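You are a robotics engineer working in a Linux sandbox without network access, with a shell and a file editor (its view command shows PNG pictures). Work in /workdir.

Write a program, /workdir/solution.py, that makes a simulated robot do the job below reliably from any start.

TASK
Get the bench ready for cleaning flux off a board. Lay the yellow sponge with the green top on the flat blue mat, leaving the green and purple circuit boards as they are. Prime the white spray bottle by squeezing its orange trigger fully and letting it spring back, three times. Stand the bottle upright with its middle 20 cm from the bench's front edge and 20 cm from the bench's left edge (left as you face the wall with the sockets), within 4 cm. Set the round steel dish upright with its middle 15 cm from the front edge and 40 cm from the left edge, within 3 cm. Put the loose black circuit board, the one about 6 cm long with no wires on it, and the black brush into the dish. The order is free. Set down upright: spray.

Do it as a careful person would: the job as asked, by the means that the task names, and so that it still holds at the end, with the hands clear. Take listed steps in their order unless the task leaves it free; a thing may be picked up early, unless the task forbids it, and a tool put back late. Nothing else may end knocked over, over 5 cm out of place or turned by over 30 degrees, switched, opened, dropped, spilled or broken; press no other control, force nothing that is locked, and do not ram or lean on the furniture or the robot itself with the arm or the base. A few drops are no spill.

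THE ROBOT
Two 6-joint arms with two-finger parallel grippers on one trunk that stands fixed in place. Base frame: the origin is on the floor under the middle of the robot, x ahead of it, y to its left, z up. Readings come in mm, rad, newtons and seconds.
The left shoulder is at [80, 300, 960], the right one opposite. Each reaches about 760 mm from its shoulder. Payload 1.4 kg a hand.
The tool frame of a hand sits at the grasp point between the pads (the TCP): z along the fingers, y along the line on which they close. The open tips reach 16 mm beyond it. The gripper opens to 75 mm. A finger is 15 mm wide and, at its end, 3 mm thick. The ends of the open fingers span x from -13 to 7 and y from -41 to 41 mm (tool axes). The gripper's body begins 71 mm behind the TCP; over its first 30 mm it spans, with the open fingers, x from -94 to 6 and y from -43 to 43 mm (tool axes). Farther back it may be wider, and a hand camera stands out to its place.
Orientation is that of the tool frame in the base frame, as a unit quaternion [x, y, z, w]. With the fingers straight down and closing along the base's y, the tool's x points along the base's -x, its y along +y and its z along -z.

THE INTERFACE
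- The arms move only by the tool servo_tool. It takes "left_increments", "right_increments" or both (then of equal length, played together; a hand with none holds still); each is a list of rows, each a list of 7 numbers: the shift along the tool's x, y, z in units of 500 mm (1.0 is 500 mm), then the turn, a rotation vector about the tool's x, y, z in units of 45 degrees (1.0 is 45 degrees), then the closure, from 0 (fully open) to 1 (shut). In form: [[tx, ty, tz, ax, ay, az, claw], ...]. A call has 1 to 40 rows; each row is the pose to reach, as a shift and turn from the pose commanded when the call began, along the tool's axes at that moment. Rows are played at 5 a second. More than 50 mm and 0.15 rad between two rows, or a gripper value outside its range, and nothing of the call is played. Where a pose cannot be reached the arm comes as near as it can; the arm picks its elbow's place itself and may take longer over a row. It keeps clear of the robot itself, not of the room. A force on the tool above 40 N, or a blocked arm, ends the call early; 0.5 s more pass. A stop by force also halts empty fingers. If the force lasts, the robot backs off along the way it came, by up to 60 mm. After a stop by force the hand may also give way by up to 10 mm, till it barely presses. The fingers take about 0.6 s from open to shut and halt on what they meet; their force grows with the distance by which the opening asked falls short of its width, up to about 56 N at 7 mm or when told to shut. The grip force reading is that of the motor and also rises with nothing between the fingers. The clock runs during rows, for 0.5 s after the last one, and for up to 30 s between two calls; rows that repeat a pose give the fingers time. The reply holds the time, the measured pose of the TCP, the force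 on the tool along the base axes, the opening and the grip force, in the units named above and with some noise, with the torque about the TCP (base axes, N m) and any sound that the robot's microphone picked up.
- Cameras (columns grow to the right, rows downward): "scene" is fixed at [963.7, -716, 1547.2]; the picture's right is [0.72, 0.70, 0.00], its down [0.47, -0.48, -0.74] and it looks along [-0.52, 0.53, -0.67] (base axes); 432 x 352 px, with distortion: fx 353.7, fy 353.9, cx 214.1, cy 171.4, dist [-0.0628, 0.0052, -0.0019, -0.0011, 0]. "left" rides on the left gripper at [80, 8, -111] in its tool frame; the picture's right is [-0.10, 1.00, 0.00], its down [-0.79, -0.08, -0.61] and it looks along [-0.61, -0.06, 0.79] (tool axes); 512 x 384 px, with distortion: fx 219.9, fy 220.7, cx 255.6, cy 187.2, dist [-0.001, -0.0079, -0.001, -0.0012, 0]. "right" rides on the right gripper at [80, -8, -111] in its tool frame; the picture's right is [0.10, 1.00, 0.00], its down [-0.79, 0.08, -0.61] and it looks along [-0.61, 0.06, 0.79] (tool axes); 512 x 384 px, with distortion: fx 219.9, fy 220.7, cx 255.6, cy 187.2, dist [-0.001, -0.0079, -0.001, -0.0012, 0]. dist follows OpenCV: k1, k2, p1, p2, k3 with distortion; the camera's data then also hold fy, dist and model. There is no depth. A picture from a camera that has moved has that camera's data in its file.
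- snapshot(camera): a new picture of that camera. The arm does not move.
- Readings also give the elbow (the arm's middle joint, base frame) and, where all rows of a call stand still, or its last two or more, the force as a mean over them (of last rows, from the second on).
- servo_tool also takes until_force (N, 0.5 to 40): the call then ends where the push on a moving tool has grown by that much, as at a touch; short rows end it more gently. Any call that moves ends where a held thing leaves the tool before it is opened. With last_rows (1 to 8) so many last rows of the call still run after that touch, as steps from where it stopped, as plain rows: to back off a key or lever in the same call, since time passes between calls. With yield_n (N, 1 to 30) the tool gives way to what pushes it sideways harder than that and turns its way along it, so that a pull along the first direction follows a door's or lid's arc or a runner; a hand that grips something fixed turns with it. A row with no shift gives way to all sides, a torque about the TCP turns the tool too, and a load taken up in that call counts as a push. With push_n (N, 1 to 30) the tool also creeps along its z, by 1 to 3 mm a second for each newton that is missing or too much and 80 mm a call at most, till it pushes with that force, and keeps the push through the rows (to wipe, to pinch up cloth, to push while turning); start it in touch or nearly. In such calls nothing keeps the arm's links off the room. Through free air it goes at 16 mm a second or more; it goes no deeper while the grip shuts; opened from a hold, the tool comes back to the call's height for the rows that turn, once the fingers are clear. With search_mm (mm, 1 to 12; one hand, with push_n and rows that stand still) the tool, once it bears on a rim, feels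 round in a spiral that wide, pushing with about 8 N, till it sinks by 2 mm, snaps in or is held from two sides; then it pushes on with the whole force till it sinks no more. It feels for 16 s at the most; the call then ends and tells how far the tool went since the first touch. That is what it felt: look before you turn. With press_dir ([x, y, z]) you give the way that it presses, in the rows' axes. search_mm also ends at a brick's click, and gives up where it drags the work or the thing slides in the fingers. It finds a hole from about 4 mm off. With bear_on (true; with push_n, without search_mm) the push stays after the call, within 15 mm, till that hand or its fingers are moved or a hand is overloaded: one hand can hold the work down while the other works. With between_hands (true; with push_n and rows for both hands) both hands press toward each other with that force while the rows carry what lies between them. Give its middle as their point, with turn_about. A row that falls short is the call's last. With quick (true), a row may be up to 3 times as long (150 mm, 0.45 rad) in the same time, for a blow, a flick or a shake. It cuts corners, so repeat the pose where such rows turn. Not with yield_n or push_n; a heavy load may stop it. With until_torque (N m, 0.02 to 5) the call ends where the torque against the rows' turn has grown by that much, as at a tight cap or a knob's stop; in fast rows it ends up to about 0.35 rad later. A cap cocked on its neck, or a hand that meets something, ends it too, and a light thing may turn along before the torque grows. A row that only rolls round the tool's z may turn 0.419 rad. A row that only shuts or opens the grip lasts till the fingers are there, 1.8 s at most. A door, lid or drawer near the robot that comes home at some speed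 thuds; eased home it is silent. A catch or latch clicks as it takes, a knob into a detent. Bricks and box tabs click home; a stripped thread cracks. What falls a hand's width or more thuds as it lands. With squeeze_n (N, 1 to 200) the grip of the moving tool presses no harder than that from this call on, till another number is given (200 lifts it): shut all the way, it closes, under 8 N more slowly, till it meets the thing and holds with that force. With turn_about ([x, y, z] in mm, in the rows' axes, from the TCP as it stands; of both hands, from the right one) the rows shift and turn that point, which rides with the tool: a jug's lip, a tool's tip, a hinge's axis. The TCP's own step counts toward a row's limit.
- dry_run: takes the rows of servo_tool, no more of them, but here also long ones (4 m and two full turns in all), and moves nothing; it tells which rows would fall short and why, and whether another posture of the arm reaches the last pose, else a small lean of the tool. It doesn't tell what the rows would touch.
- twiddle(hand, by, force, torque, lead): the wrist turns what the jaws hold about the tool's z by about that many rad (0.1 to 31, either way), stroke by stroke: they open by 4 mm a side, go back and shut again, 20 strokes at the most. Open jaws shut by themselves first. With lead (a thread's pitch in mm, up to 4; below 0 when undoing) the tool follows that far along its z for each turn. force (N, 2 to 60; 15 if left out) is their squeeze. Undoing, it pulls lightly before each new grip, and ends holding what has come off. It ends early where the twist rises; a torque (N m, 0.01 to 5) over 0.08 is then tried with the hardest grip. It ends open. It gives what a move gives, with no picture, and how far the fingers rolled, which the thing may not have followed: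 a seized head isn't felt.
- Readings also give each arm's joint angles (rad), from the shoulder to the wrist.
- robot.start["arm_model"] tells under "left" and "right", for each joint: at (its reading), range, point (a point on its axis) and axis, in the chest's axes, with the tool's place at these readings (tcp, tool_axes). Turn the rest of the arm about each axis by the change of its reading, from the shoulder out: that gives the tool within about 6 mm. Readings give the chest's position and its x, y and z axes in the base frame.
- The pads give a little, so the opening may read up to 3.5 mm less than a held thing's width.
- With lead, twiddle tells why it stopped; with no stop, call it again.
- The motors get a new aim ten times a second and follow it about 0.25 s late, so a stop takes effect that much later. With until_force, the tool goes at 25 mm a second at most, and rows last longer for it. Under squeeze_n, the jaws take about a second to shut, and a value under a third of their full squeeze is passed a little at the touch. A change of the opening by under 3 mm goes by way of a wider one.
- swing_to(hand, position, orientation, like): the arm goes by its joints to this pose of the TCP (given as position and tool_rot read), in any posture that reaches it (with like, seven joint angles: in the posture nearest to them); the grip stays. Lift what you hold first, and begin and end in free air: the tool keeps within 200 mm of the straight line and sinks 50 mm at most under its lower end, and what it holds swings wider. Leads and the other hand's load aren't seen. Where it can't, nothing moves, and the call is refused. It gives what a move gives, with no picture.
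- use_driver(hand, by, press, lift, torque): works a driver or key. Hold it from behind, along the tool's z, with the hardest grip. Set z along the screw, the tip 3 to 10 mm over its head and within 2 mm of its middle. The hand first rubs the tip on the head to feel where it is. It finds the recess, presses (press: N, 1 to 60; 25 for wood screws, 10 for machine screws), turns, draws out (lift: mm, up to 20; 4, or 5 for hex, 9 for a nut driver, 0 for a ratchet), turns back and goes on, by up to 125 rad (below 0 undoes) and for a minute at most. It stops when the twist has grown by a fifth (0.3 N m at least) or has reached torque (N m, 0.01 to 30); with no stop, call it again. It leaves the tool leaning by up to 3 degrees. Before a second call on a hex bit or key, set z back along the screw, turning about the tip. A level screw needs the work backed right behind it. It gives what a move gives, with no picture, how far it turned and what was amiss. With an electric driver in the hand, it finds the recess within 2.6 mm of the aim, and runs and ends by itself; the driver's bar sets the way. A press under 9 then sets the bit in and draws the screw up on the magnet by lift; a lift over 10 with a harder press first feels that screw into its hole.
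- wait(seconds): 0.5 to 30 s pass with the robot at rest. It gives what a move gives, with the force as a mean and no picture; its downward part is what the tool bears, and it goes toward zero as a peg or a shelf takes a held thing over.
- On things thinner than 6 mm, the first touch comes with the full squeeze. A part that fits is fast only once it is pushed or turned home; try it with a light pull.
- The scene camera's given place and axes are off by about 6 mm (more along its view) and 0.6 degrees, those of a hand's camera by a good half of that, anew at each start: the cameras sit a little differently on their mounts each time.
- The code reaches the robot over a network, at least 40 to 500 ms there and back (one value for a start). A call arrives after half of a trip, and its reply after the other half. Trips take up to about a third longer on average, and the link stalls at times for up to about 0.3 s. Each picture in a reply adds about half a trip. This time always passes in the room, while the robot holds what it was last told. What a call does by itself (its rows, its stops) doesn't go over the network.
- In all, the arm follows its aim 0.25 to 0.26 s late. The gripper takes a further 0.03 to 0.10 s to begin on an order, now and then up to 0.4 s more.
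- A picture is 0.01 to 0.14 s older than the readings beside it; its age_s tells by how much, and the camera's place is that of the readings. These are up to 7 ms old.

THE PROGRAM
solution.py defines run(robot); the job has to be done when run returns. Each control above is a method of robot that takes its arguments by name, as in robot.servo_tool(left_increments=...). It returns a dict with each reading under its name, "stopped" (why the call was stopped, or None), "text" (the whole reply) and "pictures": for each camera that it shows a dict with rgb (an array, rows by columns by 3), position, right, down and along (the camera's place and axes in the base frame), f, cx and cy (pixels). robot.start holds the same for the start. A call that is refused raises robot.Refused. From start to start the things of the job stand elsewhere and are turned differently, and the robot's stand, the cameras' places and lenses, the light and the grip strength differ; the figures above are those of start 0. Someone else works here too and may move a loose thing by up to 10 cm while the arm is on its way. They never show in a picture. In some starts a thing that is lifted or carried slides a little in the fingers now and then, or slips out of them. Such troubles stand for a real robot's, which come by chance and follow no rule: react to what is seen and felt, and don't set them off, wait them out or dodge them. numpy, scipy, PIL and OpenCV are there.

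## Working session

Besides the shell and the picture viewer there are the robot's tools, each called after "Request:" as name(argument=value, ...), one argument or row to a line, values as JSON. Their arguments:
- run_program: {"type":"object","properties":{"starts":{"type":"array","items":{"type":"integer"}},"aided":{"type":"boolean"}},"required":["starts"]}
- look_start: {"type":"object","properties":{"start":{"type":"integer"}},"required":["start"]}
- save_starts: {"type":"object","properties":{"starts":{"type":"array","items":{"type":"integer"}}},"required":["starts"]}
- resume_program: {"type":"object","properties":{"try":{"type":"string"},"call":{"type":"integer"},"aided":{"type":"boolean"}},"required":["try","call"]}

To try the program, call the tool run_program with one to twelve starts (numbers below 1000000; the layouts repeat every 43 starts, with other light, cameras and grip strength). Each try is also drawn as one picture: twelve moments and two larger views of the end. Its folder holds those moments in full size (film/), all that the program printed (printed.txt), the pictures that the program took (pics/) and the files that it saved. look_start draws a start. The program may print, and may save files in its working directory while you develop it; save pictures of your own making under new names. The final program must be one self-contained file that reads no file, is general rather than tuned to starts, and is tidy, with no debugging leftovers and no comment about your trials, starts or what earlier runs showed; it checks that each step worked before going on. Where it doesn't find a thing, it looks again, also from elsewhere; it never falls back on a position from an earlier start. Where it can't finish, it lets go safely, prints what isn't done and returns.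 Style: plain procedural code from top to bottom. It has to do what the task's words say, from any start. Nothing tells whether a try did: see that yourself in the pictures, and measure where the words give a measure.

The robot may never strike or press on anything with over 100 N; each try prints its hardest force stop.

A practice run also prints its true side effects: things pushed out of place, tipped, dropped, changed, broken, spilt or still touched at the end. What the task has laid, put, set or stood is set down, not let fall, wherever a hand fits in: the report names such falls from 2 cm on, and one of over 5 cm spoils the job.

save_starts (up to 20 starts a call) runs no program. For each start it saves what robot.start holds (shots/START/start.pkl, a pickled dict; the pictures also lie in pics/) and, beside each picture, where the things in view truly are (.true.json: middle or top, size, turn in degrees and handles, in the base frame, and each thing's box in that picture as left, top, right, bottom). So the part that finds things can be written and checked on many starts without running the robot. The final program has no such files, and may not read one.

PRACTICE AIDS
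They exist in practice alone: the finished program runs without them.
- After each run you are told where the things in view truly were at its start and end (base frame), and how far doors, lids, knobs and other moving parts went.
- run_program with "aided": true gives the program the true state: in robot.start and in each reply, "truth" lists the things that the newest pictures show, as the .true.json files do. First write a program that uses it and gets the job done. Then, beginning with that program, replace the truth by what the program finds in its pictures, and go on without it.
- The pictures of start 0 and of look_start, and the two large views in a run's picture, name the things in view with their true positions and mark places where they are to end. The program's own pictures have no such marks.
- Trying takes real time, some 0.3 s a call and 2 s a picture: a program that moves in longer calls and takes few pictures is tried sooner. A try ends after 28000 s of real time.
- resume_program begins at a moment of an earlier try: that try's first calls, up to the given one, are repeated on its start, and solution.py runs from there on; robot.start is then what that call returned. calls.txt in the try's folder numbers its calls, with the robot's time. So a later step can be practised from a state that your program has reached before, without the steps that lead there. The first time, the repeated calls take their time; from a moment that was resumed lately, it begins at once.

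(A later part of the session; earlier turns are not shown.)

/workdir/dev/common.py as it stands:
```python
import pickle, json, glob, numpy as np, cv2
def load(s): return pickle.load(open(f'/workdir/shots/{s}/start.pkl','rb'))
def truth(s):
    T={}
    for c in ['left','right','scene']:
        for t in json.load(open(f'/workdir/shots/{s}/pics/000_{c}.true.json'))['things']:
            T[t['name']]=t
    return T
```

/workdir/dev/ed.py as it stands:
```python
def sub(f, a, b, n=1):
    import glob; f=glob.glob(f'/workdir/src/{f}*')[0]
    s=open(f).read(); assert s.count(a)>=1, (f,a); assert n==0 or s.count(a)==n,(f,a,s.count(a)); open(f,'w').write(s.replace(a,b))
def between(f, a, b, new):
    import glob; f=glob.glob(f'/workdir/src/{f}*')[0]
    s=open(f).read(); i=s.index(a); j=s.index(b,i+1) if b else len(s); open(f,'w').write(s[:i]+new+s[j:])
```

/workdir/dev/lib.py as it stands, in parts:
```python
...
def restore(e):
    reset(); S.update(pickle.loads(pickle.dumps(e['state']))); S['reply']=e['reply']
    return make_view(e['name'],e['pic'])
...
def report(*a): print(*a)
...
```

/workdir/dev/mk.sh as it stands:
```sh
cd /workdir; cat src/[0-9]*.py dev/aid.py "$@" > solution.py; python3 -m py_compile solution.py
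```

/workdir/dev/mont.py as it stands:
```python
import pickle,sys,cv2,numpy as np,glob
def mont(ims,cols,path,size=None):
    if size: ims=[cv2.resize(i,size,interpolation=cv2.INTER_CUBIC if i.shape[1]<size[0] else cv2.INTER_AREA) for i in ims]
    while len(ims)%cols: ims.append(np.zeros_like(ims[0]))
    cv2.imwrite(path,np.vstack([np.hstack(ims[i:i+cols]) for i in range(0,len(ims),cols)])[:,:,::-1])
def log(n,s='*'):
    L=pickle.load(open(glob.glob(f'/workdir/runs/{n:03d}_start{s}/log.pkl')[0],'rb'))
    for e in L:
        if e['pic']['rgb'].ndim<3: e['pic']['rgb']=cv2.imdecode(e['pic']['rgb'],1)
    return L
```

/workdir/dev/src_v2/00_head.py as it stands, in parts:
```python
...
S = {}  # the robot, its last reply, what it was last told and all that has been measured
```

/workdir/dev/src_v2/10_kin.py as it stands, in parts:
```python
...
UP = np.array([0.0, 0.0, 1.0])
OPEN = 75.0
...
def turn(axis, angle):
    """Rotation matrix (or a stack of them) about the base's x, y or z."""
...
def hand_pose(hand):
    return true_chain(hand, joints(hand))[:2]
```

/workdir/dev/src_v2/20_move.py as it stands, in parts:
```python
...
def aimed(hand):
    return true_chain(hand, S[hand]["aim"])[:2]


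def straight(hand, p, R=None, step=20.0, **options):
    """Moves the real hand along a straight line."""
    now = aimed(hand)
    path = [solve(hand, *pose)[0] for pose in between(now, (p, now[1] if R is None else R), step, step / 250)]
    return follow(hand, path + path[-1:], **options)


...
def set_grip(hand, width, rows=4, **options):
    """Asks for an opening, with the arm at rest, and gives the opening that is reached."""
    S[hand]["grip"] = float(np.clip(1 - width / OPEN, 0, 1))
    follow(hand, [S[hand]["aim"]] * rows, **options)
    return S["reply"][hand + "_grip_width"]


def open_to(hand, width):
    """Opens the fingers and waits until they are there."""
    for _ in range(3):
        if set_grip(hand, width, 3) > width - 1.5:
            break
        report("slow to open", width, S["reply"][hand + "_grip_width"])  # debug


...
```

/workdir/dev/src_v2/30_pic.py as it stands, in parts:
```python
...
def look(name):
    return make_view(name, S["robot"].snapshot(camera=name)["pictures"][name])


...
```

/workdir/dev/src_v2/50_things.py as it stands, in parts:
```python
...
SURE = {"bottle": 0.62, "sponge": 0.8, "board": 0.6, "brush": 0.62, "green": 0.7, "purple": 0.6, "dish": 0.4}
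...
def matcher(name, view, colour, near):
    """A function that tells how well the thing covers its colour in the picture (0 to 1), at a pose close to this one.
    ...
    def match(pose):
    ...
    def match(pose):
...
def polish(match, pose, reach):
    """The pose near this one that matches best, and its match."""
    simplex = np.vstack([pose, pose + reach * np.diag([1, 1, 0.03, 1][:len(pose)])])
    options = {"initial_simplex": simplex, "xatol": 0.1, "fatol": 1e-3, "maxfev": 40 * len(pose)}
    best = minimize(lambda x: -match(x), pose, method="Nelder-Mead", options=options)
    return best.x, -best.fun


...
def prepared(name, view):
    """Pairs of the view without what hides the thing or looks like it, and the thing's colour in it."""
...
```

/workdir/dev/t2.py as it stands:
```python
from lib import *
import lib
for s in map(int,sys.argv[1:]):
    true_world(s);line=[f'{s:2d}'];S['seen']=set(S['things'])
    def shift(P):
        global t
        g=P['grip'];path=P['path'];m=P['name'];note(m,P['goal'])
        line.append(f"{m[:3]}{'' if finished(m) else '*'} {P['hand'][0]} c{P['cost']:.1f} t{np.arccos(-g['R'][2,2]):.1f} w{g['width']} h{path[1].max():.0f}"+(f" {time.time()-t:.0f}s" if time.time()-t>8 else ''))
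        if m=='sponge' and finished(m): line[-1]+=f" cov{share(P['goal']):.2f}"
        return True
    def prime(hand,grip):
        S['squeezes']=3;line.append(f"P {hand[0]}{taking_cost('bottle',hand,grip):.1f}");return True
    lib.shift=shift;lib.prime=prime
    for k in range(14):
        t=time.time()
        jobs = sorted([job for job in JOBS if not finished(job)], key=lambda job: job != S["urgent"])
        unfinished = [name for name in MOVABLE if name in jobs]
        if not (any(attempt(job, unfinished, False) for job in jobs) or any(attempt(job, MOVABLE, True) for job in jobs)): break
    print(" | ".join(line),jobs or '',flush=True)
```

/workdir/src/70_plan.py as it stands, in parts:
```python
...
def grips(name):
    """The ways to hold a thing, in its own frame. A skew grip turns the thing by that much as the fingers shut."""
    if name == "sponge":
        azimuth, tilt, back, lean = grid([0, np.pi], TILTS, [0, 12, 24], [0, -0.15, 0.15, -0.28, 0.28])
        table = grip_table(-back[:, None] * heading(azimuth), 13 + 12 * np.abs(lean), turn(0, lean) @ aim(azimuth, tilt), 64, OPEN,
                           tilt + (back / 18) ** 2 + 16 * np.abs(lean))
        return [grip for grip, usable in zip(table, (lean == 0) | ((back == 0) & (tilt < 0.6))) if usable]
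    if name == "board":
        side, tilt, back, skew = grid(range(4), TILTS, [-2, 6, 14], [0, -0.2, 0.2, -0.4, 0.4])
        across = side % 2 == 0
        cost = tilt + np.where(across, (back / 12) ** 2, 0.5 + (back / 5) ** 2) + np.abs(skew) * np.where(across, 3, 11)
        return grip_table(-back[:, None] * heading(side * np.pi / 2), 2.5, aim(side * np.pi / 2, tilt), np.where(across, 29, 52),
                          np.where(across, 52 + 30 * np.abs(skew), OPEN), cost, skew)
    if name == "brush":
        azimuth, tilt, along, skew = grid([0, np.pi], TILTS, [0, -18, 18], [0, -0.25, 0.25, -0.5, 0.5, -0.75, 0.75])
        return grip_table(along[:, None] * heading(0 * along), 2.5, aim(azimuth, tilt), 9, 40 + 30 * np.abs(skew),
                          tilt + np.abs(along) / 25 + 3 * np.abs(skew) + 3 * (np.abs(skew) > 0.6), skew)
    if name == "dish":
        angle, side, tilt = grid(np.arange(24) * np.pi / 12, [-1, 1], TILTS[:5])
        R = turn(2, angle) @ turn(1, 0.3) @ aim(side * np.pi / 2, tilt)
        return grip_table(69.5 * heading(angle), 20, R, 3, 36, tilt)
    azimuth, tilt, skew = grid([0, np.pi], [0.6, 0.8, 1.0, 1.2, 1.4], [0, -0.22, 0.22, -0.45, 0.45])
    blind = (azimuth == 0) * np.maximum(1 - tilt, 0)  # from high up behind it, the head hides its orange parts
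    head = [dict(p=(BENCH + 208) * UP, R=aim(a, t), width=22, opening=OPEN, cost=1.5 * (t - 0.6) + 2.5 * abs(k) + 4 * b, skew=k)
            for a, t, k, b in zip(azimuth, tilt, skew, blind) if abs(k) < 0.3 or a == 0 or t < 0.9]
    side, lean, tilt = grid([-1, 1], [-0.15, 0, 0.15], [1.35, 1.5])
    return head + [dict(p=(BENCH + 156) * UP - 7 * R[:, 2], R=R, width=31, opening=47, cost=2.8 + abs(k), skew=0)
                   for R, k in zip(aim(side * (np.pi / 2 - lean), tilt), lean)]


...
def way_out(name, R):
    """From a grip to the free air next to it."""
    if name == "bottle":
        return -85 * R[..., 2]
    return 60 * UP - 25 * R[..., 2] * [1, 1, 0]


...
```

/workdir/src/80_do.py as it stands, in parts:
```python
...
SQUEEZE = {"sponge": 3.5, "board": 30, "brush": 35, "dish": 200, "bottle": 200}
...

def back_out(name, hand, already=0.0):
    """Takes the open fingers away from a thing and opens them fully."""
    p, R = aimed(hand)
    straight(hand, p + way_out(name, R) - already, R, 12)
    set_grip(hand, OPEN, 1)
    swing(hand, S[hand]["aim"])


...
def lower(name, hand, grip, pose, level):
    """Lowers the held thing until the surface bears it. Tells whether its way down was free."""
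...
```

View /workdir/runs/036_start5186/film.png

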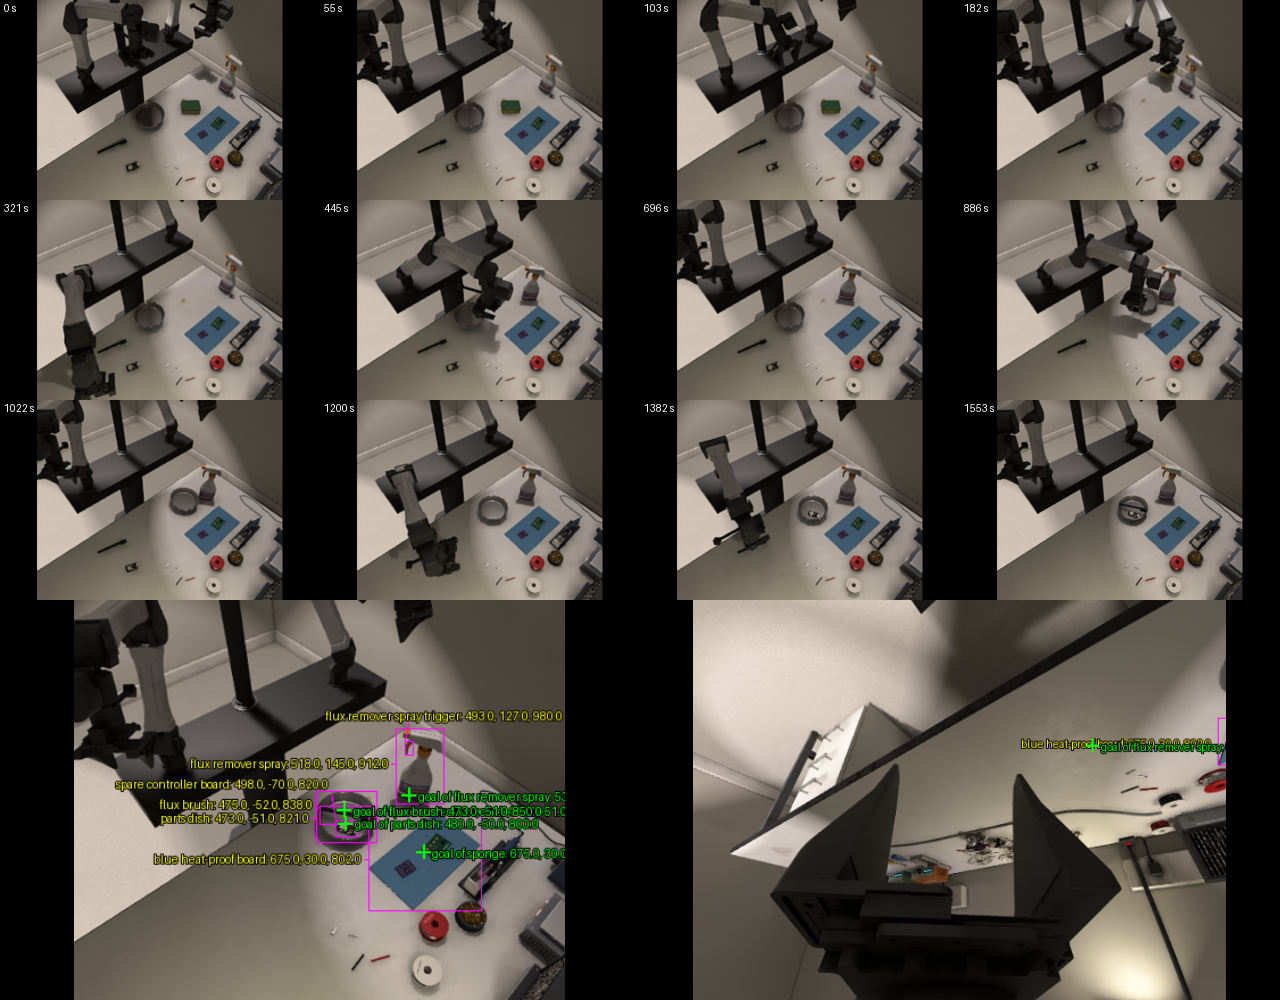

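```bash
cd /workdir/dev; cat > k24.py <<'E'
from lib import *
L=log(36,5186)
ims=[]
for i,e in enumerate(L):
    if 140<e['reply']['t']<200:
        T={t['name']:t for t in e['truth'] or []}
        print(i,e['tag'],e['name'],e['reply']['t'],e['reply']['left_grip_width'],e['reply']['left_gripper_force'],e['reply']['left_position'],T.get('sponge',{}).get('centre'),T.get('sponge',{}).get('corners'))
        ims.append(cv2.resize(np.ascontiguousarray(e['pic']['rgb']),(512,384)))
while len(ims)%3: ims.append(ims[0]*0)
cv2.imwrite('a.png',np.vstack([np.hstack(ims[k:k+3]) for k in range(0,len(ims),3)])[...,::-1])
E
python3 k24.py; awk '$1>160 && $1<192' ../runs/036_start5186/joints.txt | cut -c1-200; sed -n 1,200p ../runs/036_start5186/calls.txt | awk '$0 ~ /1[6-9][0-9]\./' | head -30
```

```text
22 hover 0.6 sponge left 147.8 74.7 0.1 [512.2, 29.7, 892.7] [519.0, 33.0, 816.0] [[571.0, 49.0, 829.0], [524.0, 87.0, 803.0], [468.0, 17.0, 803.0], [514.0, -21.0, 803.0]]
23 hover 0 sponge left 155.3 74.7 0.1 [515.1, 28.0, 869.1] [519.0, 33.0, 816.0] [[571.0, 49.0, 829.0], [524.0, 87.0, 803.0], [468.0, 17.0, 803.0], [514.0, -21.0, 803.0]]
24 held sponge left 173.8 58.0 2.5 [419.2, 277.9, 848.8] [418.0, 281.0, 834.0] [[449.0, 237.0, 820.0], [448.0, 326.0, 821.0], [388.0, 326.0, 822.0], [389.0, 236.0, 847.0]]
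25 left sponge left 183.5 75.0 0.0 [415.3, 276.8, 885.2] [421.0, 280.0, 856.0] [[453.0, 236.0, 848.0], [452.0, 325.0, 847.0], [389.0, 325.0, 865.0], [390.0, 235.0, 865.0]]
26 review scene 191.2 75.0 0.1 [199.9, 419.5, 1062.1] [202.0, 425.0, 1031.0] [[256.0, 436.0, 1029.0], [215.0, 479.0, 1029.0], [147.0, 415.0, 1032.0], [189.0, 371.0, 1033.0]]
160.3 l n7 [605,959,1015,991,1512,-1686] [2,41,67,-108,1,9] [4,26,86,-123,0,5] [-1,-18,20,-14,-6,-2] [300,1000,1000,-1000,-492,1000] [-1,-13,17,-15,-2,0] [-0.3,-0.6,3.6]
161.5 l n2 [605,959,1015,991,1512,-1686] [0,0,0,0,0,0] [2,12,0,0,7,4] [1,-6,20,-14,1,2] [300,1000,-1000,1000,1000,1000] [-1,0,9,-9,0,2] [-1.5,0.5,-2.2]
162.6 l n2 [605,959,1015,991,1512,-1686] [0,0,0,0,0,0] [0,9,-23,14,0,0] [1,3,-3,0,1,2] [300,1000,-1000,1000,1000,-1000] [-1,4,-5,1,0,2] [0.1,-0.6,-0.7]
164.7 l n2 [605,959,1015,991,1512,-1686] [0,0,0,0,0,0] [-2,0,-3,2,0,0] [-1,3,-6,2,1,2] [300,1000,-1000,1000,1000,-1000] [-1,4,-5,1,0,2] [0.9,0.1,0.1]
166.2 l n4 [604,944,963,1058,1512,-1686] [-1,-15,-53,67,0,-1] [0,-6,-61,77,2,-2] [0,12,-15,12,3,0] [-145,-1000,-1000,1000,972,-1000] [-1,4,-5,1,0,2] [0.1,0.7,-2.1]
168.7 l n9 [504,663,1464,839,1533,-1559] [-100,-281,501,-219,21,127] [-98,-281,508,-232,21,129] [2,12,-8,-1,3,2] [-1000,-1000,1000,-1000,1000,1000] [-1,4,-5,1,0,2] [1.2,-0.9,-3.0]
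171.2 l n9 [367,466,1783,720,1549,-1469] [-137,-197,319,-119,16,90] [-138,-197,314,-110,19,87] [1,12,-13,8,6,-1] [-1000,-1000,1000,-1000,1000,1000] [-1,4,-5,1,0,2] [1.4,0.1,-1.2]
173.8 l n9 [181,317,2001,653,1559,-1427] [-186,-149,218,-67,10,42] [-190,-157,228,-74,7,39] [-3,4,-3,1,3,-4] [-1000,-1000,1000,-1000,1000,1000] [-1,4,-5,1,0,2] [0.7,1.5,-0.3]
175.2 l n2 [181,318,2001,653,1559,-1427] [0,0,0,0,0,0] [2,0,2,0,0,0] [-1,3,-1,1,3,-4] [-1000,-995,1000,-1000,1000,1000] [-1,4,-5,1,0,2] [-0.0,0.9,-0.8]
176.5 l n3 [181,339,2021,611,1559,-1427] [0,21,21,-42,0,0] [3,23,18,-43,2,5] [2,5,-3,0,5,1] [-863,1000,1000,-1000,1000,1000] [-1,4,-5,1,0,2] [0.7,0.0,-0.7]
178.0 l n4 [182,364,2042,566,1559,-1427] [0,25,21,-46,0,0] [-1,17,21,-42,0,0] [0,-3,-3,3,5,1] [-714,1000,1000,-1000,1000,1000] [-1,4,-5,1,0,2] [0.8,0.4,1.8]
179.5 l n3 [182,364,2042,566,1559,-1427] [0,0,0,0,0,0] [-2,0,5,-7,-2,0] [-2,-3,2,-4,3,1] [-714,1000,1000,-1000,1000,1000] [-1,4,-5,1,0,2] [0.5,0.9,0.7]
181.7 l n7 [183,245,1935,792,1560,-1426] [1,-119,-107,226,0,1] [5,-108,-115,236,0,5] [2,8,-6,6,2,5] [279,-1000,-1000,1000,1000,1000] [-1,4,-5,1,0,2] [-0.2,-0.4,-1.1]
182.6 l n1 [183,245,1935,792,1560,-1426] [0,0,0,0,0,0] [0,0,0,0,0,0] [2,8,-6,6,2,5] [279,-1000,-1000,1000,1000,1000] [-1,4,-5,1,0,2] [-0.2,-0.4,-1.1]
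191.2 l n26 [-709,-422,1826,1388,1568,-9] [-892,-667,-109,596,8,1417] [-887,-675,-112,597,11,1413] [4,0,-9,7,3,0] [-1000,-1000,-1000,-1000,-1000,-1000] [0,0,0,0,0,0] [-0.1,-0.4,2.0]
54 160.3 s servo_tool
55 161.5 s servo_tool
56 162.6 s servo_tool
57 164.7 s servo_tool
58 166.2 s servo_tool
59 168.7 s servo_tool
60 171.2 s servo_tool
61 173.8 s servo_tool
62 174.0 s snapshot
63 175.2 s servo_tool
64 176.5 s servo_tool
65 178.0 s servo_tool
66 179.5 s servo_tool
67 181.7 s servo_tool
68 182.6 s servo_tool
69 183.5 s swing_to
70 183.7 s snapshot
71 191.2 s servo_tool
72 191.4 s snapshot
```

View /workdir/dev/a.png

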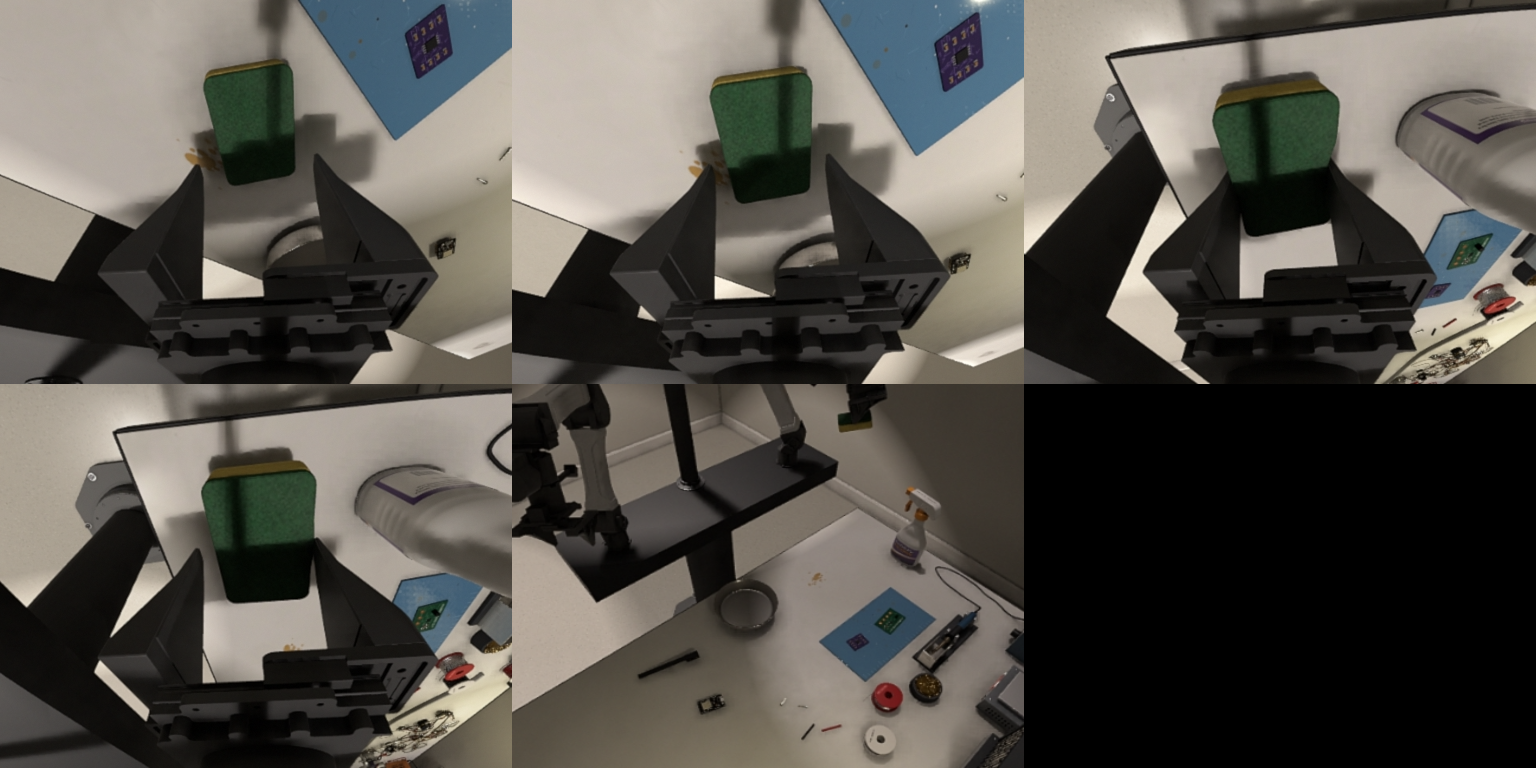

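```bash
cd /workdir/dev; cat mkexp.py; cat exp_block.py | head -40; sed -n 1,45p ../runs/036_start5167/trace.txt | cut -c1-170
```

```text
# python3 mkexp.py RUN START INDEX body.py : solution.py that goes on from a logged look
import sys,pickle,base64,os
from mont import log
e=log(int(sys.argv[1]),int(sys.argv[2]))[int(sys.argv[3])]
blob=base64.b64encode(pickle.dumps(e['state'])).decode()
open('/workdir/dev/exp.py','w').write(f'''
import base64
def B():
    t=[t for t in S["reply"].get("truth") or [] if t["name"]==NAMES["bottle"]]
    return t and (t[0]["centre"],t[0]["yaw"],t[0]["tilt"])
def run(robot):
    S.clear(); S.update({{"robot":robot,"reply":robot.start,"seen close":set(),"doubt":set(),"empty":[],"calibrated":True,"misses":[],"detours":{{}},"urgent":None,"eye":np.array([963.7,-716,1547.])}})
    S.update(pickle.loads(base64.b64decode("{blob}")))
    try:
        body()
    finally:
        pickle.dump(LOG, open("log.pkl", "wb"))
'''+open(sys.argv[4]).read())
os.system('sh /workdir/dev/mk.sh dev/exp.py')
def run(robot):
    begin(robot); h="right"
    def off():
        p,R,_=chain(h,joints(h)); p0,R0=S[h]["told"]
        return f"pos {np.linalg.norm(p-p0):.1f} {np.round(p0-p)} rot {Rotation.from_matrix(R.T@R0).magnitude():.3f} F {S['reply'][h+'_force']}"
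    S["seen"]={"bottle"}
    for R in (aim(0,0.0), aim(0,0.7)):
        p=np.array([450.,-350,900]); straight(h,p,R); swing(h,S[h]["aim"]); set_grip(h,0)
        straight(h,p-85*UP,R)
        for d in range(20,170,8):
            before=off()
            if not straight(h,p-(85+d)*UP,R,8):
                print("stopped at",d,S["reply"]["stopped"]);break
            print(d,off())
        straight(h,p,R); swing(h,S[h]["aim"])
7 check bottle [-2. -7.] z912 t0 | dish [ -0. -11.] z821 t0 | board [ 2. -6.] z806 t0 | brush [  1. -10.] z805 t7 | sponge [-2. -7.] z816 tNone
110 calibration left 475 0.31 0.93
110 calibration right 428 0.27 0.76
110 check bottle [3. 3.] z912 t0 | dish [0. 0.] z821 t0 | board [0. 3.] z806 t0 | brush [-1.  1.] z805 t7 | sponge [1. 3.] z816 tNone
110 move bottle left [442.8 297.6   4.9] [541.4 334.1   5.8] 5.32 1.00 22 33.00
152 fit [-1.8 -0.9  0.2] 0.93730676
155 fit [-1.6 -0.6  0. ] 0.9358207
164 grip True 24.00 58.70 [1.9 0.6 1.9]
166   borne [1.3 0.5 2.3] [-4.4 -2.  -7.7]
168   lifted [ 9.8 -1.5 23.4] [ 0.  -0.1 -0.8]
168 carried False 0.00 [ 9.8 -1.5 23.4]
169 stopped: stopped in row 1 (left hand): the held thing left the tool; the commanded pose is now the measured one
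171 opened [0. 0. 0.] [-0.4  0.6 -0.2]
181 check bottle [2. 3.] z912 t0 | dish [1. 0.] z821 t0 | board [1. 3.] z806 t0 | brush [-1.  1.] z805 t7 | sponge [1. 3.] z816 tNone
181 move bottle left [440.1 294.4   5.4] [541.4 334.1   5.8] 4.79 1.40 22 33.00
212 fit [-0.6 -0.7  0. ] 0.8851925
216 fit [ 0.1 -0.3 -0. ] 0.8957368
224 grip True 24.00 59.30 [ 0.7  1.  -0.6]
226   borne [ 0.6  0.1 -0.1] [-2.9 -0.7 -7. ]
228   lifted [ 3.6 -0.4 24.5] [ 0.1  1.6 -0.1]
228 carried False 0.00 [ 3.6 -0.4 24.5]
229 stopped: stopped in row 1 (left hand): the held thing left the tool; the commanded pose is now the measured one
231 opened [ 0.1  0.2 -0.1] [0.6 0.3 0.2]
241 check bottle [3. 2.] z912 t0 | dish [ 0. -0.] z821 t0 | board [1. 4.] z806 t0 | brush [-1.  1.] z805 t7 | sponge [1. 3.] z816 tNone
241 move bottle left [442.4 292.8   5.4] [541.4 334.1   5.8] 4.98 1.00 22 33.00
266 fit [ 0.2 -0.2  0. ] 0.791595
269 fit [ 0.1 -0.1 -0. ] 0.8393122
276 grip True 24.10 59.00 [-0.9  0.5 -1.6]
278   borne [-0.6  0.1 -0.5] [-7.  -4.  -8.9]
280   lifted [ 0.5  0.1 -1.6] [-0.6 -0.7 -7.3]
282   seg [-0.2 -0.4 -0.2] 24.10 [ 508.  320. 1041.] bottle [514. 312. 945.] y143.0 t0
284   seg [-0.2  0.2 -1.4] 24.10 [ 541.  334. 1040.] bottle [548. 328. 944.] y151.0 t0
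284 carried True 24.10 [-0.2  0.2 -1.4]
287 above [-0.1  0.6  0. ] [ 0.1  1.5 -2.8]
287 settled [-0.1  0.6  0. ] [ 0.1  1.5 -2.8]
289 down [-0.3  0.6  0.6] [-0.3  1.2 -3. ]
293 opened [ 0.1  1.5 -1.5] [0.3 0.5 0. ]
302 check bottle [3. 3.] z912 t0 | dish [0. 0.] z821 t0 | board [1. 4.] z806 t0 | brush [-1.  1.] z805 t7 | sponge [0. 3.] z816 tNone
302 move sponge left [445.4 125.8   1.5] [657.  194.3   3.3] 5.36 0.70 64 29.00
319 hover sponge [ 2.  -3.1  0. ]
326 hover sponge [-0.3 -0.5  0. ]
333 grip True 58.60 1.90 [-1.1  1.8 -1.5]
335   lifted [1.2 1.4 0.4] [ 3.   0.5 -1.9]
338   seg [-1.2  1.1 -1.4] 55.30 [491. 144. 848.] sponge [491. 136. 834.] yNone tNone
340   seg [ 0.2  0.1 -0.4] 55.30 [537. 158. 849.] sponge [540. 151. 836.] yNone tNone
```

```bash
cd /workdir; for d in runs/0[0-9][0-9]_start*; do [ -f $d/trace.txt ] && grep -H -A8 ' move sponge' $d/trace.txt | grep -E 'move sponge| grip ' | sed 's/runs\///; s/\/trace.txt//' | awk '{printf "%s ", $0} END{print ""}' | sed -E 's/\[[^]]*\]//g' ; done | grep sponge | awk '{print $1,$4,$5,$6,"|",$12,$13}' | tail -75 | column -c 200
```

```text
bash: column: command not found
```

```bash
cd /workdir/dev; cat > e7.py <<'E'
def SP(tag):
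    t=[t for t in S["reply"].get("truth") or [] if t["name"]=="sponge"]
    p,R=hand_pose("left")
    print(tag,S["reply"]["left_grip_width"],p.round(1),t and t[0]["centre"],t and t[0]["corners"])
def body():
    hand="left"
    held=hand_pose(hand)
    grip=min(grips("sponge"),key=lambda g:min(np.linalg.norm(turn(2,y)@g["R"]-aimed(hand)[1]) for y in (1.57,))+0.001*g["cost"])
    print(grip, aimed(hand))
    goal=np.array([423.6,280.3,np.pi/2])
    lower("sponge",hand,grip,goal,0.0);SP("down")
    S["tag"]="x";look(hand)
    open_to(hand,75);SP("open");look(hand)
    p,R=aimed(hand)
    for k in (12,24,36,48,60):
        straight(hand,p+k*UP,R,12);SP(f"up{k}")
    look(hand)
    straight(hand,p,R,8);SP("down again")
    straight(hand,p-6*UP,R,8);SP("deeper");look(hand)
    straight(hand,p+60*UP,R,12);SP("up again");look(hand)
    straight(hand,p,R,8);SP("down again")
    set_grip(hand,0,2,squeeze_n=3.5);SP("shut")
    open_to(hand,75);SP("open")
    straight(hand,p+60*UP,R,12);SP("up again");look(hand)
E
python3 mkexp.py 36 5186 24 e7.py
```

```text
(no output)
```

Request:
resume_program(
  try="036_start5186",
  call=62,
  aided=true,
)

```text
start 5186: the program ran to its end; ended at 200 s after 22 calls; force stops 0; side effects: none; picture: runs/037_start5186/film.png
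truly, at the start (base frame, mm): sponge middle [519.0, 33.0, 816.0]; blue heat-proof board middle [675.0, 30.0, 802.0], turned -90.0 degrees; flux remover spray middle [552.0, 276.0, 912.0], turned -3.0 degrees; flux remover spray trigger middle [521.0, 278.0, 980.0], turned to -0.0 degrees (shut 0.0, open 20.0); bench left corner top [500.0, 120.0, 800.0], turned -90.0 degrees; parts dish middle [428.0, -168.0, 821.0], turned -57.0 degrees; spare controller board middle [576.0, -379.0, 806.0], turned 72.0 degrees; flux brush middle [442.0, -394.0, 805.0], turned 73.0 degrees
truly, at the end (base frame, mm): sponge middle [418.0, 282.0, 816.0]; blue heat-proof board middle [675.0, 30.0, 802.0], turned -90.0 degrees; flux remover spray middle [552.0, 276.0, 912.0], turned -3.0 degrees; flux remover spray trigger middle [521.0, 278.0, 980.0], turned to -0.0 degrees (shut 0.0, open 20.0); bench left corner top [500.0, 120.0, 800.0], turned -90.0 degrees; parts dish middle [428.0, -168.0, 821.0], turned -57.0 degrees; spare controller board middle [576.0, -379.0, 806.0], turned 72.0 degrees; flux brush middle [442.0, -394.0, 805.0], turned 73.0 degrees; green power board middle [675.0, 70.0, 809.0], turned -84.0 degrees; iron cord middle [755.0, 302.0, 806.0]; soldering iron middle [800.0, 124.0, 840.0], turned -90.0 degrees; purple pasted board middle [665.0, -35.0, 806.0], turned -98.0 degrees; iron stand middle [800.0, 120.0, 825.0], turned -90.0 degrees
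truly, parts that move: flux remover spray trigger turns from 0 (shut) to 20 (open) degrees: -0 at the start, -0 to -0 on the way, -0 at the end; station heat dial turns from -80 (shut) to 80 (open) degrees: -80 at the start, -80 to -80 on the way, -80 at the end
{'p': array([ -2. ,   1.5, 830.6]), 'R': array([[ 1. , -0. ,  0. ],
       [-0. , -1. , -0.1],
       [ 0. ,  0.1, -1. ]]), 'width': np.int64(64), 'opening': np.float64(75.0), 'cost': np.float64(2.4), 'skew': np.float64(0.0)} (array([422. , 278.3, 850.6]), array([[-0. ,  1. ,  0.1],
       [ 1. , -0. ,  0. ],
       [ 0. ,  0.1, -1. ]]))
down 58.3 [423.8 278.9 829.4] [420.0, 282.0, 816.0] [[450.0, 237.0, 803.0], [449.0, 327.0, 803.0], [389.0, 326.0, 829.0], [390.0, 237.0, 829.0]]
open 74.9 [422.1 280.  826.4] [419.0, 282.0, 816.0] [[450.0, 237.0, 803.0], [449.0, 327.0, 817.0], [389.0, 326.0, 829.0], [390.0, 237.0, 803.0]]
up12 74.9 [420.6 279.5 838.4] [419.0, 282.0, 816.0] [[450.0, 237.0, 803.0], [449.0, 327.0, 817.0], [389.0, 326.0, 829.0], [390.0, 237.0, 803.0]]
up24 74.9 [421.8 279.9 850.1] [419.0, 282.0, 816.0] [[450.0, 237.0, 803.0], [449.0, 327.0, 817.0], [389.0, 326.0, 829.0], [390.0, 237.0, 803.0]]
up36 74.9 [422.1 279.  863. ] [419.0, 282.0, 816.0] [[450.0, 237.0, 803.0], [449.0, 327.0, 817.0], [389.0, 326.0, 829.0], [390.0, 237.0, 803.0]]
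up48 74.9 [422.8 278.9 875.1] [419.0, 282.0, 816.0] [[450.0, 237.0, 803.0], [449.0, 327.0, 817.0], [389.0, 326.0, 829.0], [390.0, 237.0, 803.0]]
up60 74.9 [422.9 279.5 887. ] [419.0, 282.0, 816.0] [[450.0, 237.0, 803.0], [449.0, 327.0, 817.0], [389.0, 326.0, 829.0], [390.0, 237.0, 803.0]]
down again 74.9 [422.4 279.2 829. ] [419.0, 282.0, 816.0] [[450.0, 237.0, 803.0], [449.0, 327.0, 817.0], [389.0, 326.0, 829.0], [390.0, 237.0, 803.0]]
deeper 74.9 [422.3 278.5 822.8] [419.0, 282.0, 816.0] [[450.0, 237.0, 803.0], [449.0, 327.0, 817.0], [389.0, 326.0, 829.0], [390.0, 237.0, 803.0]]
up again 74.9 [421.7 279.  886.9] [419.0, 282.0, 816.0] [[450.0, 237.0, 803.0], [449.0, 327.0, 817.0], [389.0, 327.0, 803.0], [390.0, 237.0, 803.0]]
down again 74.9 [422.4 279.2 826.8] [419.0, 282.0, 816.0] [[450.0, 237.0, 803.0], [449.0, 327.0, 817.0], [389.0, 327.0, 803.0], [390.0, 237.0, 803.0]]
shut 58.0 [422.  279.6 825.7] [418.0, 282.0, 816.0] [[448.0, 237.0, 803.0], [449.0, 327.0, 829.0], [388.0, 327.0, 829.0], [388.0, 238.0, 829.0]]
open 75.3 [422.  280.  825.6] [418.0, 282.0, 816.0] [[448.0, 237.0, 803.0], [448.0, 327.0, 803.0], [388.0, 327.0, 829.0], [388.0, 237.0, 829.0]]
up again 75.3 [422.6 279.6 887.5] [418.0, 282.0, 816.0] [[448.0, 237.0, 803.0], [448.0, 327.0, 803.0], [388.0, 327.0, 803.0], [388.0, 237.0, 829.0]]
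```

```bash
cd /workdir/dev; cat > e7.py <<'E'
def SP(tag):
    t=[t for t in S["reply"].get("truth") or [] if t["name"]=="sponge"]
    p,R=hand_pose("left")
    print(tag,S["reply"]["left_grip_width"],p.round(1),t and t[0]["centre"])
def body():
    hand="left"
    S["tag"]="x";SP("start")
    p,R=aimed(hand);p=p-60*UP
    straight(hand,p+20*UP,R,8);SP("touching")
    straight(hand,p+60*UP,R,12);SP("up again")
    straight(hand,p,R,8);SP("down")
    straight(hand,p+60*UP,R,12);SP("up again")
    straight(hand,p-6*UP,R,8);SP("deeper")
    straight(hand,p+60*UP,R,12);SP("up again")
    straight(hand,p,R,8);SP("down again")
    set_grip(hand,0,2,squeeze_n=3.5);SP("shut")
    open_to(hand,75);SP("open")
    straight(hand,p+60*UP,R,12);SP("up again");look(hand)
E
python3 mkexp.py 36 5186 25 e7.py
```

```text
(no output)
```

Request:
resume_program(
  try="036_start5186",
  call=70,
  aided=true,
)

```text
start 5186: the program ran to its end; ended at 204 s after 11 calls; force stops 0; side effects: none; picture: runs/038_start5186/film.png
truly, at the start (base frame, mm): sponge middle [519.0, 33.0, 816.0]; blue heat-proof board middle [675.0, 30.0, 802.0], turned -90.0 degrees; flux remover spray middle [552.0, 276.0, 912.0], turned -3.0 degrees; flux remover spray trigger middle [521.0, 278.0, 980.0], turned to -0.0 degrees (shut 0.0, open 20.0); bench left corner top [500.0, 120.0, 800.0], turned -90.0 degrees; parts dish middle [428.0, -168.0, 821.0], turned -57.0 degrees; spare controller board middle [576.0, -379.0, 806.0], turned 72.0 degrees; flux brush middle [442.0, -394.0, 805.0], turned 73.0 degrees
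truly, at the end (base frame, mm): sponge middle [414.0, 282.0, 816.0]; blue heat-proof board middle [675.0, 30.0, 802.0], turned -90.0 degrees; flux remover spray middle [552.0, 276.0, 912.0], turned -3.0 degrees; flux remover spray trigger middle [521.0, 278.0, 980.0], turned to -0.0 degrees (shut 0.0, open 20.0); bench left corner top [500.0, 120.0, 800.0], turned -90.0 degrees; parts dish middle [428.0, -168.0, 821.0], turned -57.0 degrees; spare controller board middle [576.0, -379.0, 806.0], turned 72.0 degrees; flux brush middle [442.0, -394.0, 805.0], turned 73.0 degrees; green power board middle [675.0, 70.0, 809.0], turned -84.0 degrees; iron cord middle [755.0, 302.0, 806.0]; purple pasted board middle [665.0, -35.0, 806.0], turned -98.0 degrees; soldering iron middle [800.0, 124.0, 840.0], turned -90.0 degrees; iron stand middle [800.0, 120.0, 825.0], turned -90.0 degrees
truly, parts that move: flux remover spray trigger turns from 0 (shut) to 20 (open) degrees: -0 at the start, -0 to -0 on the way, -0 at the end
start 74.7 [418.6 278.4 886.4] [420.0, 280.0, 859.0]
touching 74.7 [417.7 277.7 847. ] [420.0, 280.0, 821.0]
up again 74.7 [417.5 278.3 885.4] [419.0, 280.0, 858.0]
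down 74.7 [418.1 278.5 828.1] [419.0, 280.0, 816.0]
up again 74.7 [417.3 278.4 886.3] [416.0, 280.0, 816.0]
deeper 74.7 [417.5 277.2 822.1] [416.0, 280.0, 816.0]
up again 74.7 [416.1 277.2 885.7] [418.0, 283.0, 869.0]
down again 74.7 [416.8 278.  826.1] [416.0, 282.0, 816.0]
shut 57.4 [417.8 278.2 825.5] [414.0, 282.0, 816.0]
open 74.9 [417.8 278.2 825.5] [414.0, 282.0, 816.0]
up again 74.9 [416.6 277.8 886.2] [414.0, 282.0, 816.0]
```

```bash
cd /workdir/dev; cat > k25.py <<'E'
from lib import *
import lib,re
from multiprocessing import Pool
def heightfit(view,pose):
    fits=[]
    for pair in prepared('sponge',view):
        for lift in (0,45):
            x,s=polish(matcher('sponge',*pair,pose),np.r_[pose,lift],8.0)
            fits.append((s,x[3]))
    return fits
def one(d):
    n,s=map(int,re.match(r'.*/(\d+)_start(\d+)',d).groups())
    try: L=log(n,s)
    except Exception as ex: return None
    out=[]
    for e in L:
        if e['tag']=='left sponge' and e['name']!='scene':
            try:
                v=restore(e);t=time.time();f=heightfit(v,S['things']['sponge'])
            except Exception as ex: return f'{n}/{s} {ex!r}'
            b=max(f)
            out.append(f"{n}/{s} {b[0]:.2f}@{b[1]:.0f}")
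    return " ".join(out)
if __name__=='__main__':
    ds=sorted(d for d in glob.glob('/workdir/runs/0*_start*') if os.path.exists(d+'/log.pkl') and int(d.split('/')[-1][:3])>=15)
    with Pool(2) as p: print(" | ".join(r for r in p.map(one,ds) if r))
E
time python3 k25.py
```

```text
16/11 0.99@-0 | 16/14 0.99@-1 | 16/24 0.99@-0 | 16/25 0.99@-2 | 16/28 0.99@-1 | 16/7 0.99@-2 | 17/0 0.99@1 | 17/10 0.99@-2 | 17/11 0.99@-1 | 17/12 1.00@-2 | 17/13 0.99@-1 | 17/2 1.00@-0 | 17/24 0.99@-1 | 17/8 0.99@0 | 21/1 0.99@-1 | 21/15 0.99@-1 | 21/16 0.99@-3 21/16 0.99@-2 | 21/22 0.99@-2 | 21/26 0.99@-1 | 21/3 0.99@-2 | 21/4 0.99@-2 | 21/5 0.99@-0 | 21/6 0.99@-0 | 21/67 1.00@0 | 21/68 0.99@-3 | 21/9 0.99@-1 | 22/14 0.99@-2 | 22/17 0.99@-2 | 22/18 0.99@-1 | 22/19 0.99@0 | 22/20 0.99@-2 | 22/21 1.00@-2 | 22/23 0.99@1 | 22/25 0.99@-2 | 22/27 0.99@-1 | 22/28 0.99@-1 | 22/29 0.99@-1 | 22/7 0.99@-1 | 23/100 0.99@-1 | 23/111 0.99@-1 | 23/131 0.99@-1 | 23/150 0.99@-4 | 23/177 0.99@-0 | 23/193 0.99@-3 | 23/223 0.99@-2 | 23/235 0.99@-4 | 23/269 0.99@-2 | 23/283 0.99@-2 | 23/310 0.99@-1 | 23/327 0.99@-0 | 27/1035 0.99@1 | 27/1038 0.99@-3 | 27/1049 0.99@-1 | 27/1055 1.00@1 | 27/1060 0.99@0 | 27/1061 0.99@-1 | 27/269 0.99@-2 | 27/430 0.99@1 | 27/440 0.99@-2 | 27/442 0.99@-2 | 27/443 0.99@-2 | 27/50 0.99@0 | 31/37 0.99@-2 | 31/40 0.99@1 | 32/30 0.99@-2 | 32/37 0.99@-2 | 32/40 0.99@-3 | 32/73 0.99@-4 | 34/3013 0.99@-1 | 34/3040 0.99@-4 | 34/3051 0.99@-4 | 35/4029 0.99@-5 | 35/4030 0.99@-1 | 35/4031 0.99@-0 | 35/4032 0.99@0 | 35/4033 0.99@-1 | 35/4034 0.99@1 | 35/4035 0.99@-2 | 35/4036 0.99@-0 | 35/4037 0.99@-3 | 35/4038 0.99@1 | 35/4039 0.99@-4 | 35/4040 0.99@-2 | 36/5166 0.99@-0 | 36/5167 0.99@-2 | 36/5182 0.99@-1 | 36/5186 0.99@42 | 36/5188 0.99@-1 | 36/5198 0.99@-2
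real	0m31.913s
user	0m51.440s
sys	0m9.389s
```

```bash
cd /workdir/dev; python3 - <<'E'
from ed import *
sub('80','''def back_out(name, hand, already=0.0):
    """Takes the open fingers away from a thing and opens them fully."""
    p, R = aimed(hand)
    straight(hand, p + way_out(name, R) - already, R, 12)
''','''def sponge_clings(hand):
    """Whether the sponge has come up with the open fingers."""
    pose = S["things"]["sponge"]
    fits = [polish(matcher("sponge", *pair, pose), np.r_[pose, lift], 8.0) for pair in prepared("sponge", look(hand)) for lift in (0, 45)]
    fitted, score = max(fits, key=lambda fit: fit[1])
    report("sponge height", fitted[3], score)  # debug
    return score > SURE["sponge"] and fitted[3] > 15


def back_out(name, hand, already=0.0):
    """Takes the open fingers away from a thing and opens them fully. A sponge that clings to them is laid down and let go anew."""
    p, R = aimed(hand)
    straight(hand, p + way_out(name, R) - already, R, 12)
    for _ in range(6):
        if name != "sponge" or not sponge_clings(hand):
            break
        straight(hand, p, R, 8)
        set_grip(hand, 0, 2, squeeze_n=SQUEEZE[name])
        open_to(hand, OPEN)
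        straight(hand, p + way_out(name, R) - already, R, 12)
''')
sub('70','''tilt + (back / 18) ** 2 + 16 * np.abs(lean))''','''tilt + (back / 18) ** 2 + 4 * (lean != 0) + 16 * np.abs(lean))''')
E
(python3 t2.py 26 30 > /tmp/a.txt &) ; python3 t2.py 38 7 28 > /tmp/b.txt; sleep 10; cat /tmp/a.txt /tmp/b.txt
cat > e7.py <<'E'
def SP(tag):
    t=[t for t in S["reply"].get("truth") or [] if t["name"]=="sponge"]
    p,R=hand_pose("left")
    print(tag,S["reply"]["left_grip_width"],p.round(1),t and t[0]["centre"])
def body():
    hand="left"
    S["tag"]="x";SP("start")
    p,R=aimed(hand);p=p-way_out("sponge",R)
    straight(hand,p+20*UP,R,8);SP("touching")
    _a=aimed
    first=[1]
    def fake(h):
        if first: first.pop();return p,R
        return _a(h)
    globals()["aimed"]=fake
    back_out("sponge",hand);SP("end")
    print(open("trace.txt").read())
E
python3 mkexp.py 36 5186 25 e7.py
```

```text
26 | spo* l c13.1 t0.6 w64 h20 | spo l c4.9 t0.7 w64 h29 cov0.77 | bot l c1.5 t1.0 w22 h33 | P l0.0 | dis l c0.0 t0.3 w3 h30 | boa r c1.2 t0.4 w52 h58 | bru r c0.3 t0.2 w9 h58 
30 | spo l c15.0 t0.6 w64 h29 cov0.64 | bot l c1.5 t1.0 w22 h33 | P l0.0 | dis l c0.0 t0.3 w3 h30 | boa r c1.9 t0.7 w52 h58 | bru r c1.9 t0.8 w9 h58 
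38 | bot* l c4.3 t0.6 w22 h33 | spo l c5.4 t0.6 w64 h29 cov0.73 | bot l c1.7 t0.6 w22 h33 | P r0.0 | dis l c0.0 t0.3 w3 h30 | boa r c0.5 t0.4 w29 h58 | bru r c0.5 t0.4 w9 h58 
 7 | bot* l c5.3 t1.0 w22 h33 | spo l c5.1 t0.7 w64 h29 cov0.77 | bot l c1.1 t1.0 w22 h33 | P l0.0 | dis l c0.0 t0.3 w3 h30 | boa r c0.5 t0.4 w29 h58 | bru r c0.5 t0.4 w9 h58 
28 | bot* l c4.5 t0.6 w22 h33 | spo l c5.0 t0.7 w64 h29 cov0.77 | bot l c1.6 t0.6 w22 h33 | P r0.0 | dis l c0.0 t0.3 w3 h30 | boa r c0.4 t0.4 w29 h58 | bru r c0.3 t0.2 w9 h58 
```

Request:
resume_program(
  try="036_start5186",
  call=70,
  aided=true,
)

```text
start 5186: the program ran to its end; ended at 197 s after 10 calls; force stops 0; side effects: none; picture: runs/039_start5186/film.png
truly, at the start (base frame, mm): sponge middle [519.0, 33.0, 816.0]; blue heat-proof board middle [675.0, 30.0, 802.0], turned -90.0 degrees; flux remover spray middle [552.0, 276.0, 912.0], turned -3.0 degrees; flux remover spray trigger middle [521.0, 278.0, 980.0], turned to -0.0 degrees (shut 0.0, open 20.0); bench left corner top [500.0, 120.0, 800.0], turned -90.0 degrees; parts dish middle [428.0, -168.0, 821.0], turned -57.0 degrees; spare controller board middle [576.0, -379.0, 806.0], turned 72.0 degrees; flux brush middle [442.0, -394.0, 805.0], turned 73.0 degrees
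truly, at the end (base frame, mm): sponge middle [419.0, 280.0, 816.0]; blue heat-proof board middle [675.0, 30.0, 802.0], turned -90.0 degrees; flux remover spray middle [552.0, 276.0, 912.0], turned -3.0 degrees; flux remover spray trigger middle [521.0, 278.0, 980.0], turned to -0.0 degrees (shut 0.0, open 20.0); bench left corner top [500.0, 120.0, 800.0], turned -90.0 degrees; parts dish middle [428.0, -168.0, 821.0], turned -57.0 degrees; spare controller board middle [576.0, -379.0, 806.0], turned 72.0 degrees; flux brush middle [442.0, -394.0, 805.0], turned 73.0 degrees; green power board middle [675.0, 70.0, 809.0], turned -84.0 degrees; iron cord middle [755.0, 302.0, 806.0]; purple pasted board middle [665.0, -35.0, 806.0], turned -98.0 degrees; soldering iron middle [800.0, 124.0, 840.0], turned -90.0 degrees; iron stand middle [800.0, 120.0, 825.0], turned -90.0 degrees
truly, parts that move: flux remover spray trigger turns from 0 (shut) to 20 (open) degrees: -0 at the start, -0 to -0 on the way, -0 at the end
start 74.7 [418.6 278.4 886.4] [420.0, 280.0, 859.0]
touching 74.7 [421.2 278.8 847.2] [424.0, 280.0, 821.0]
end 75.0 [416.2 278.9 885.2] [419.0, 280.0, 816.0]
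186 sponge height 46.22 0.99
195 sponge height -2.18 0.99
```

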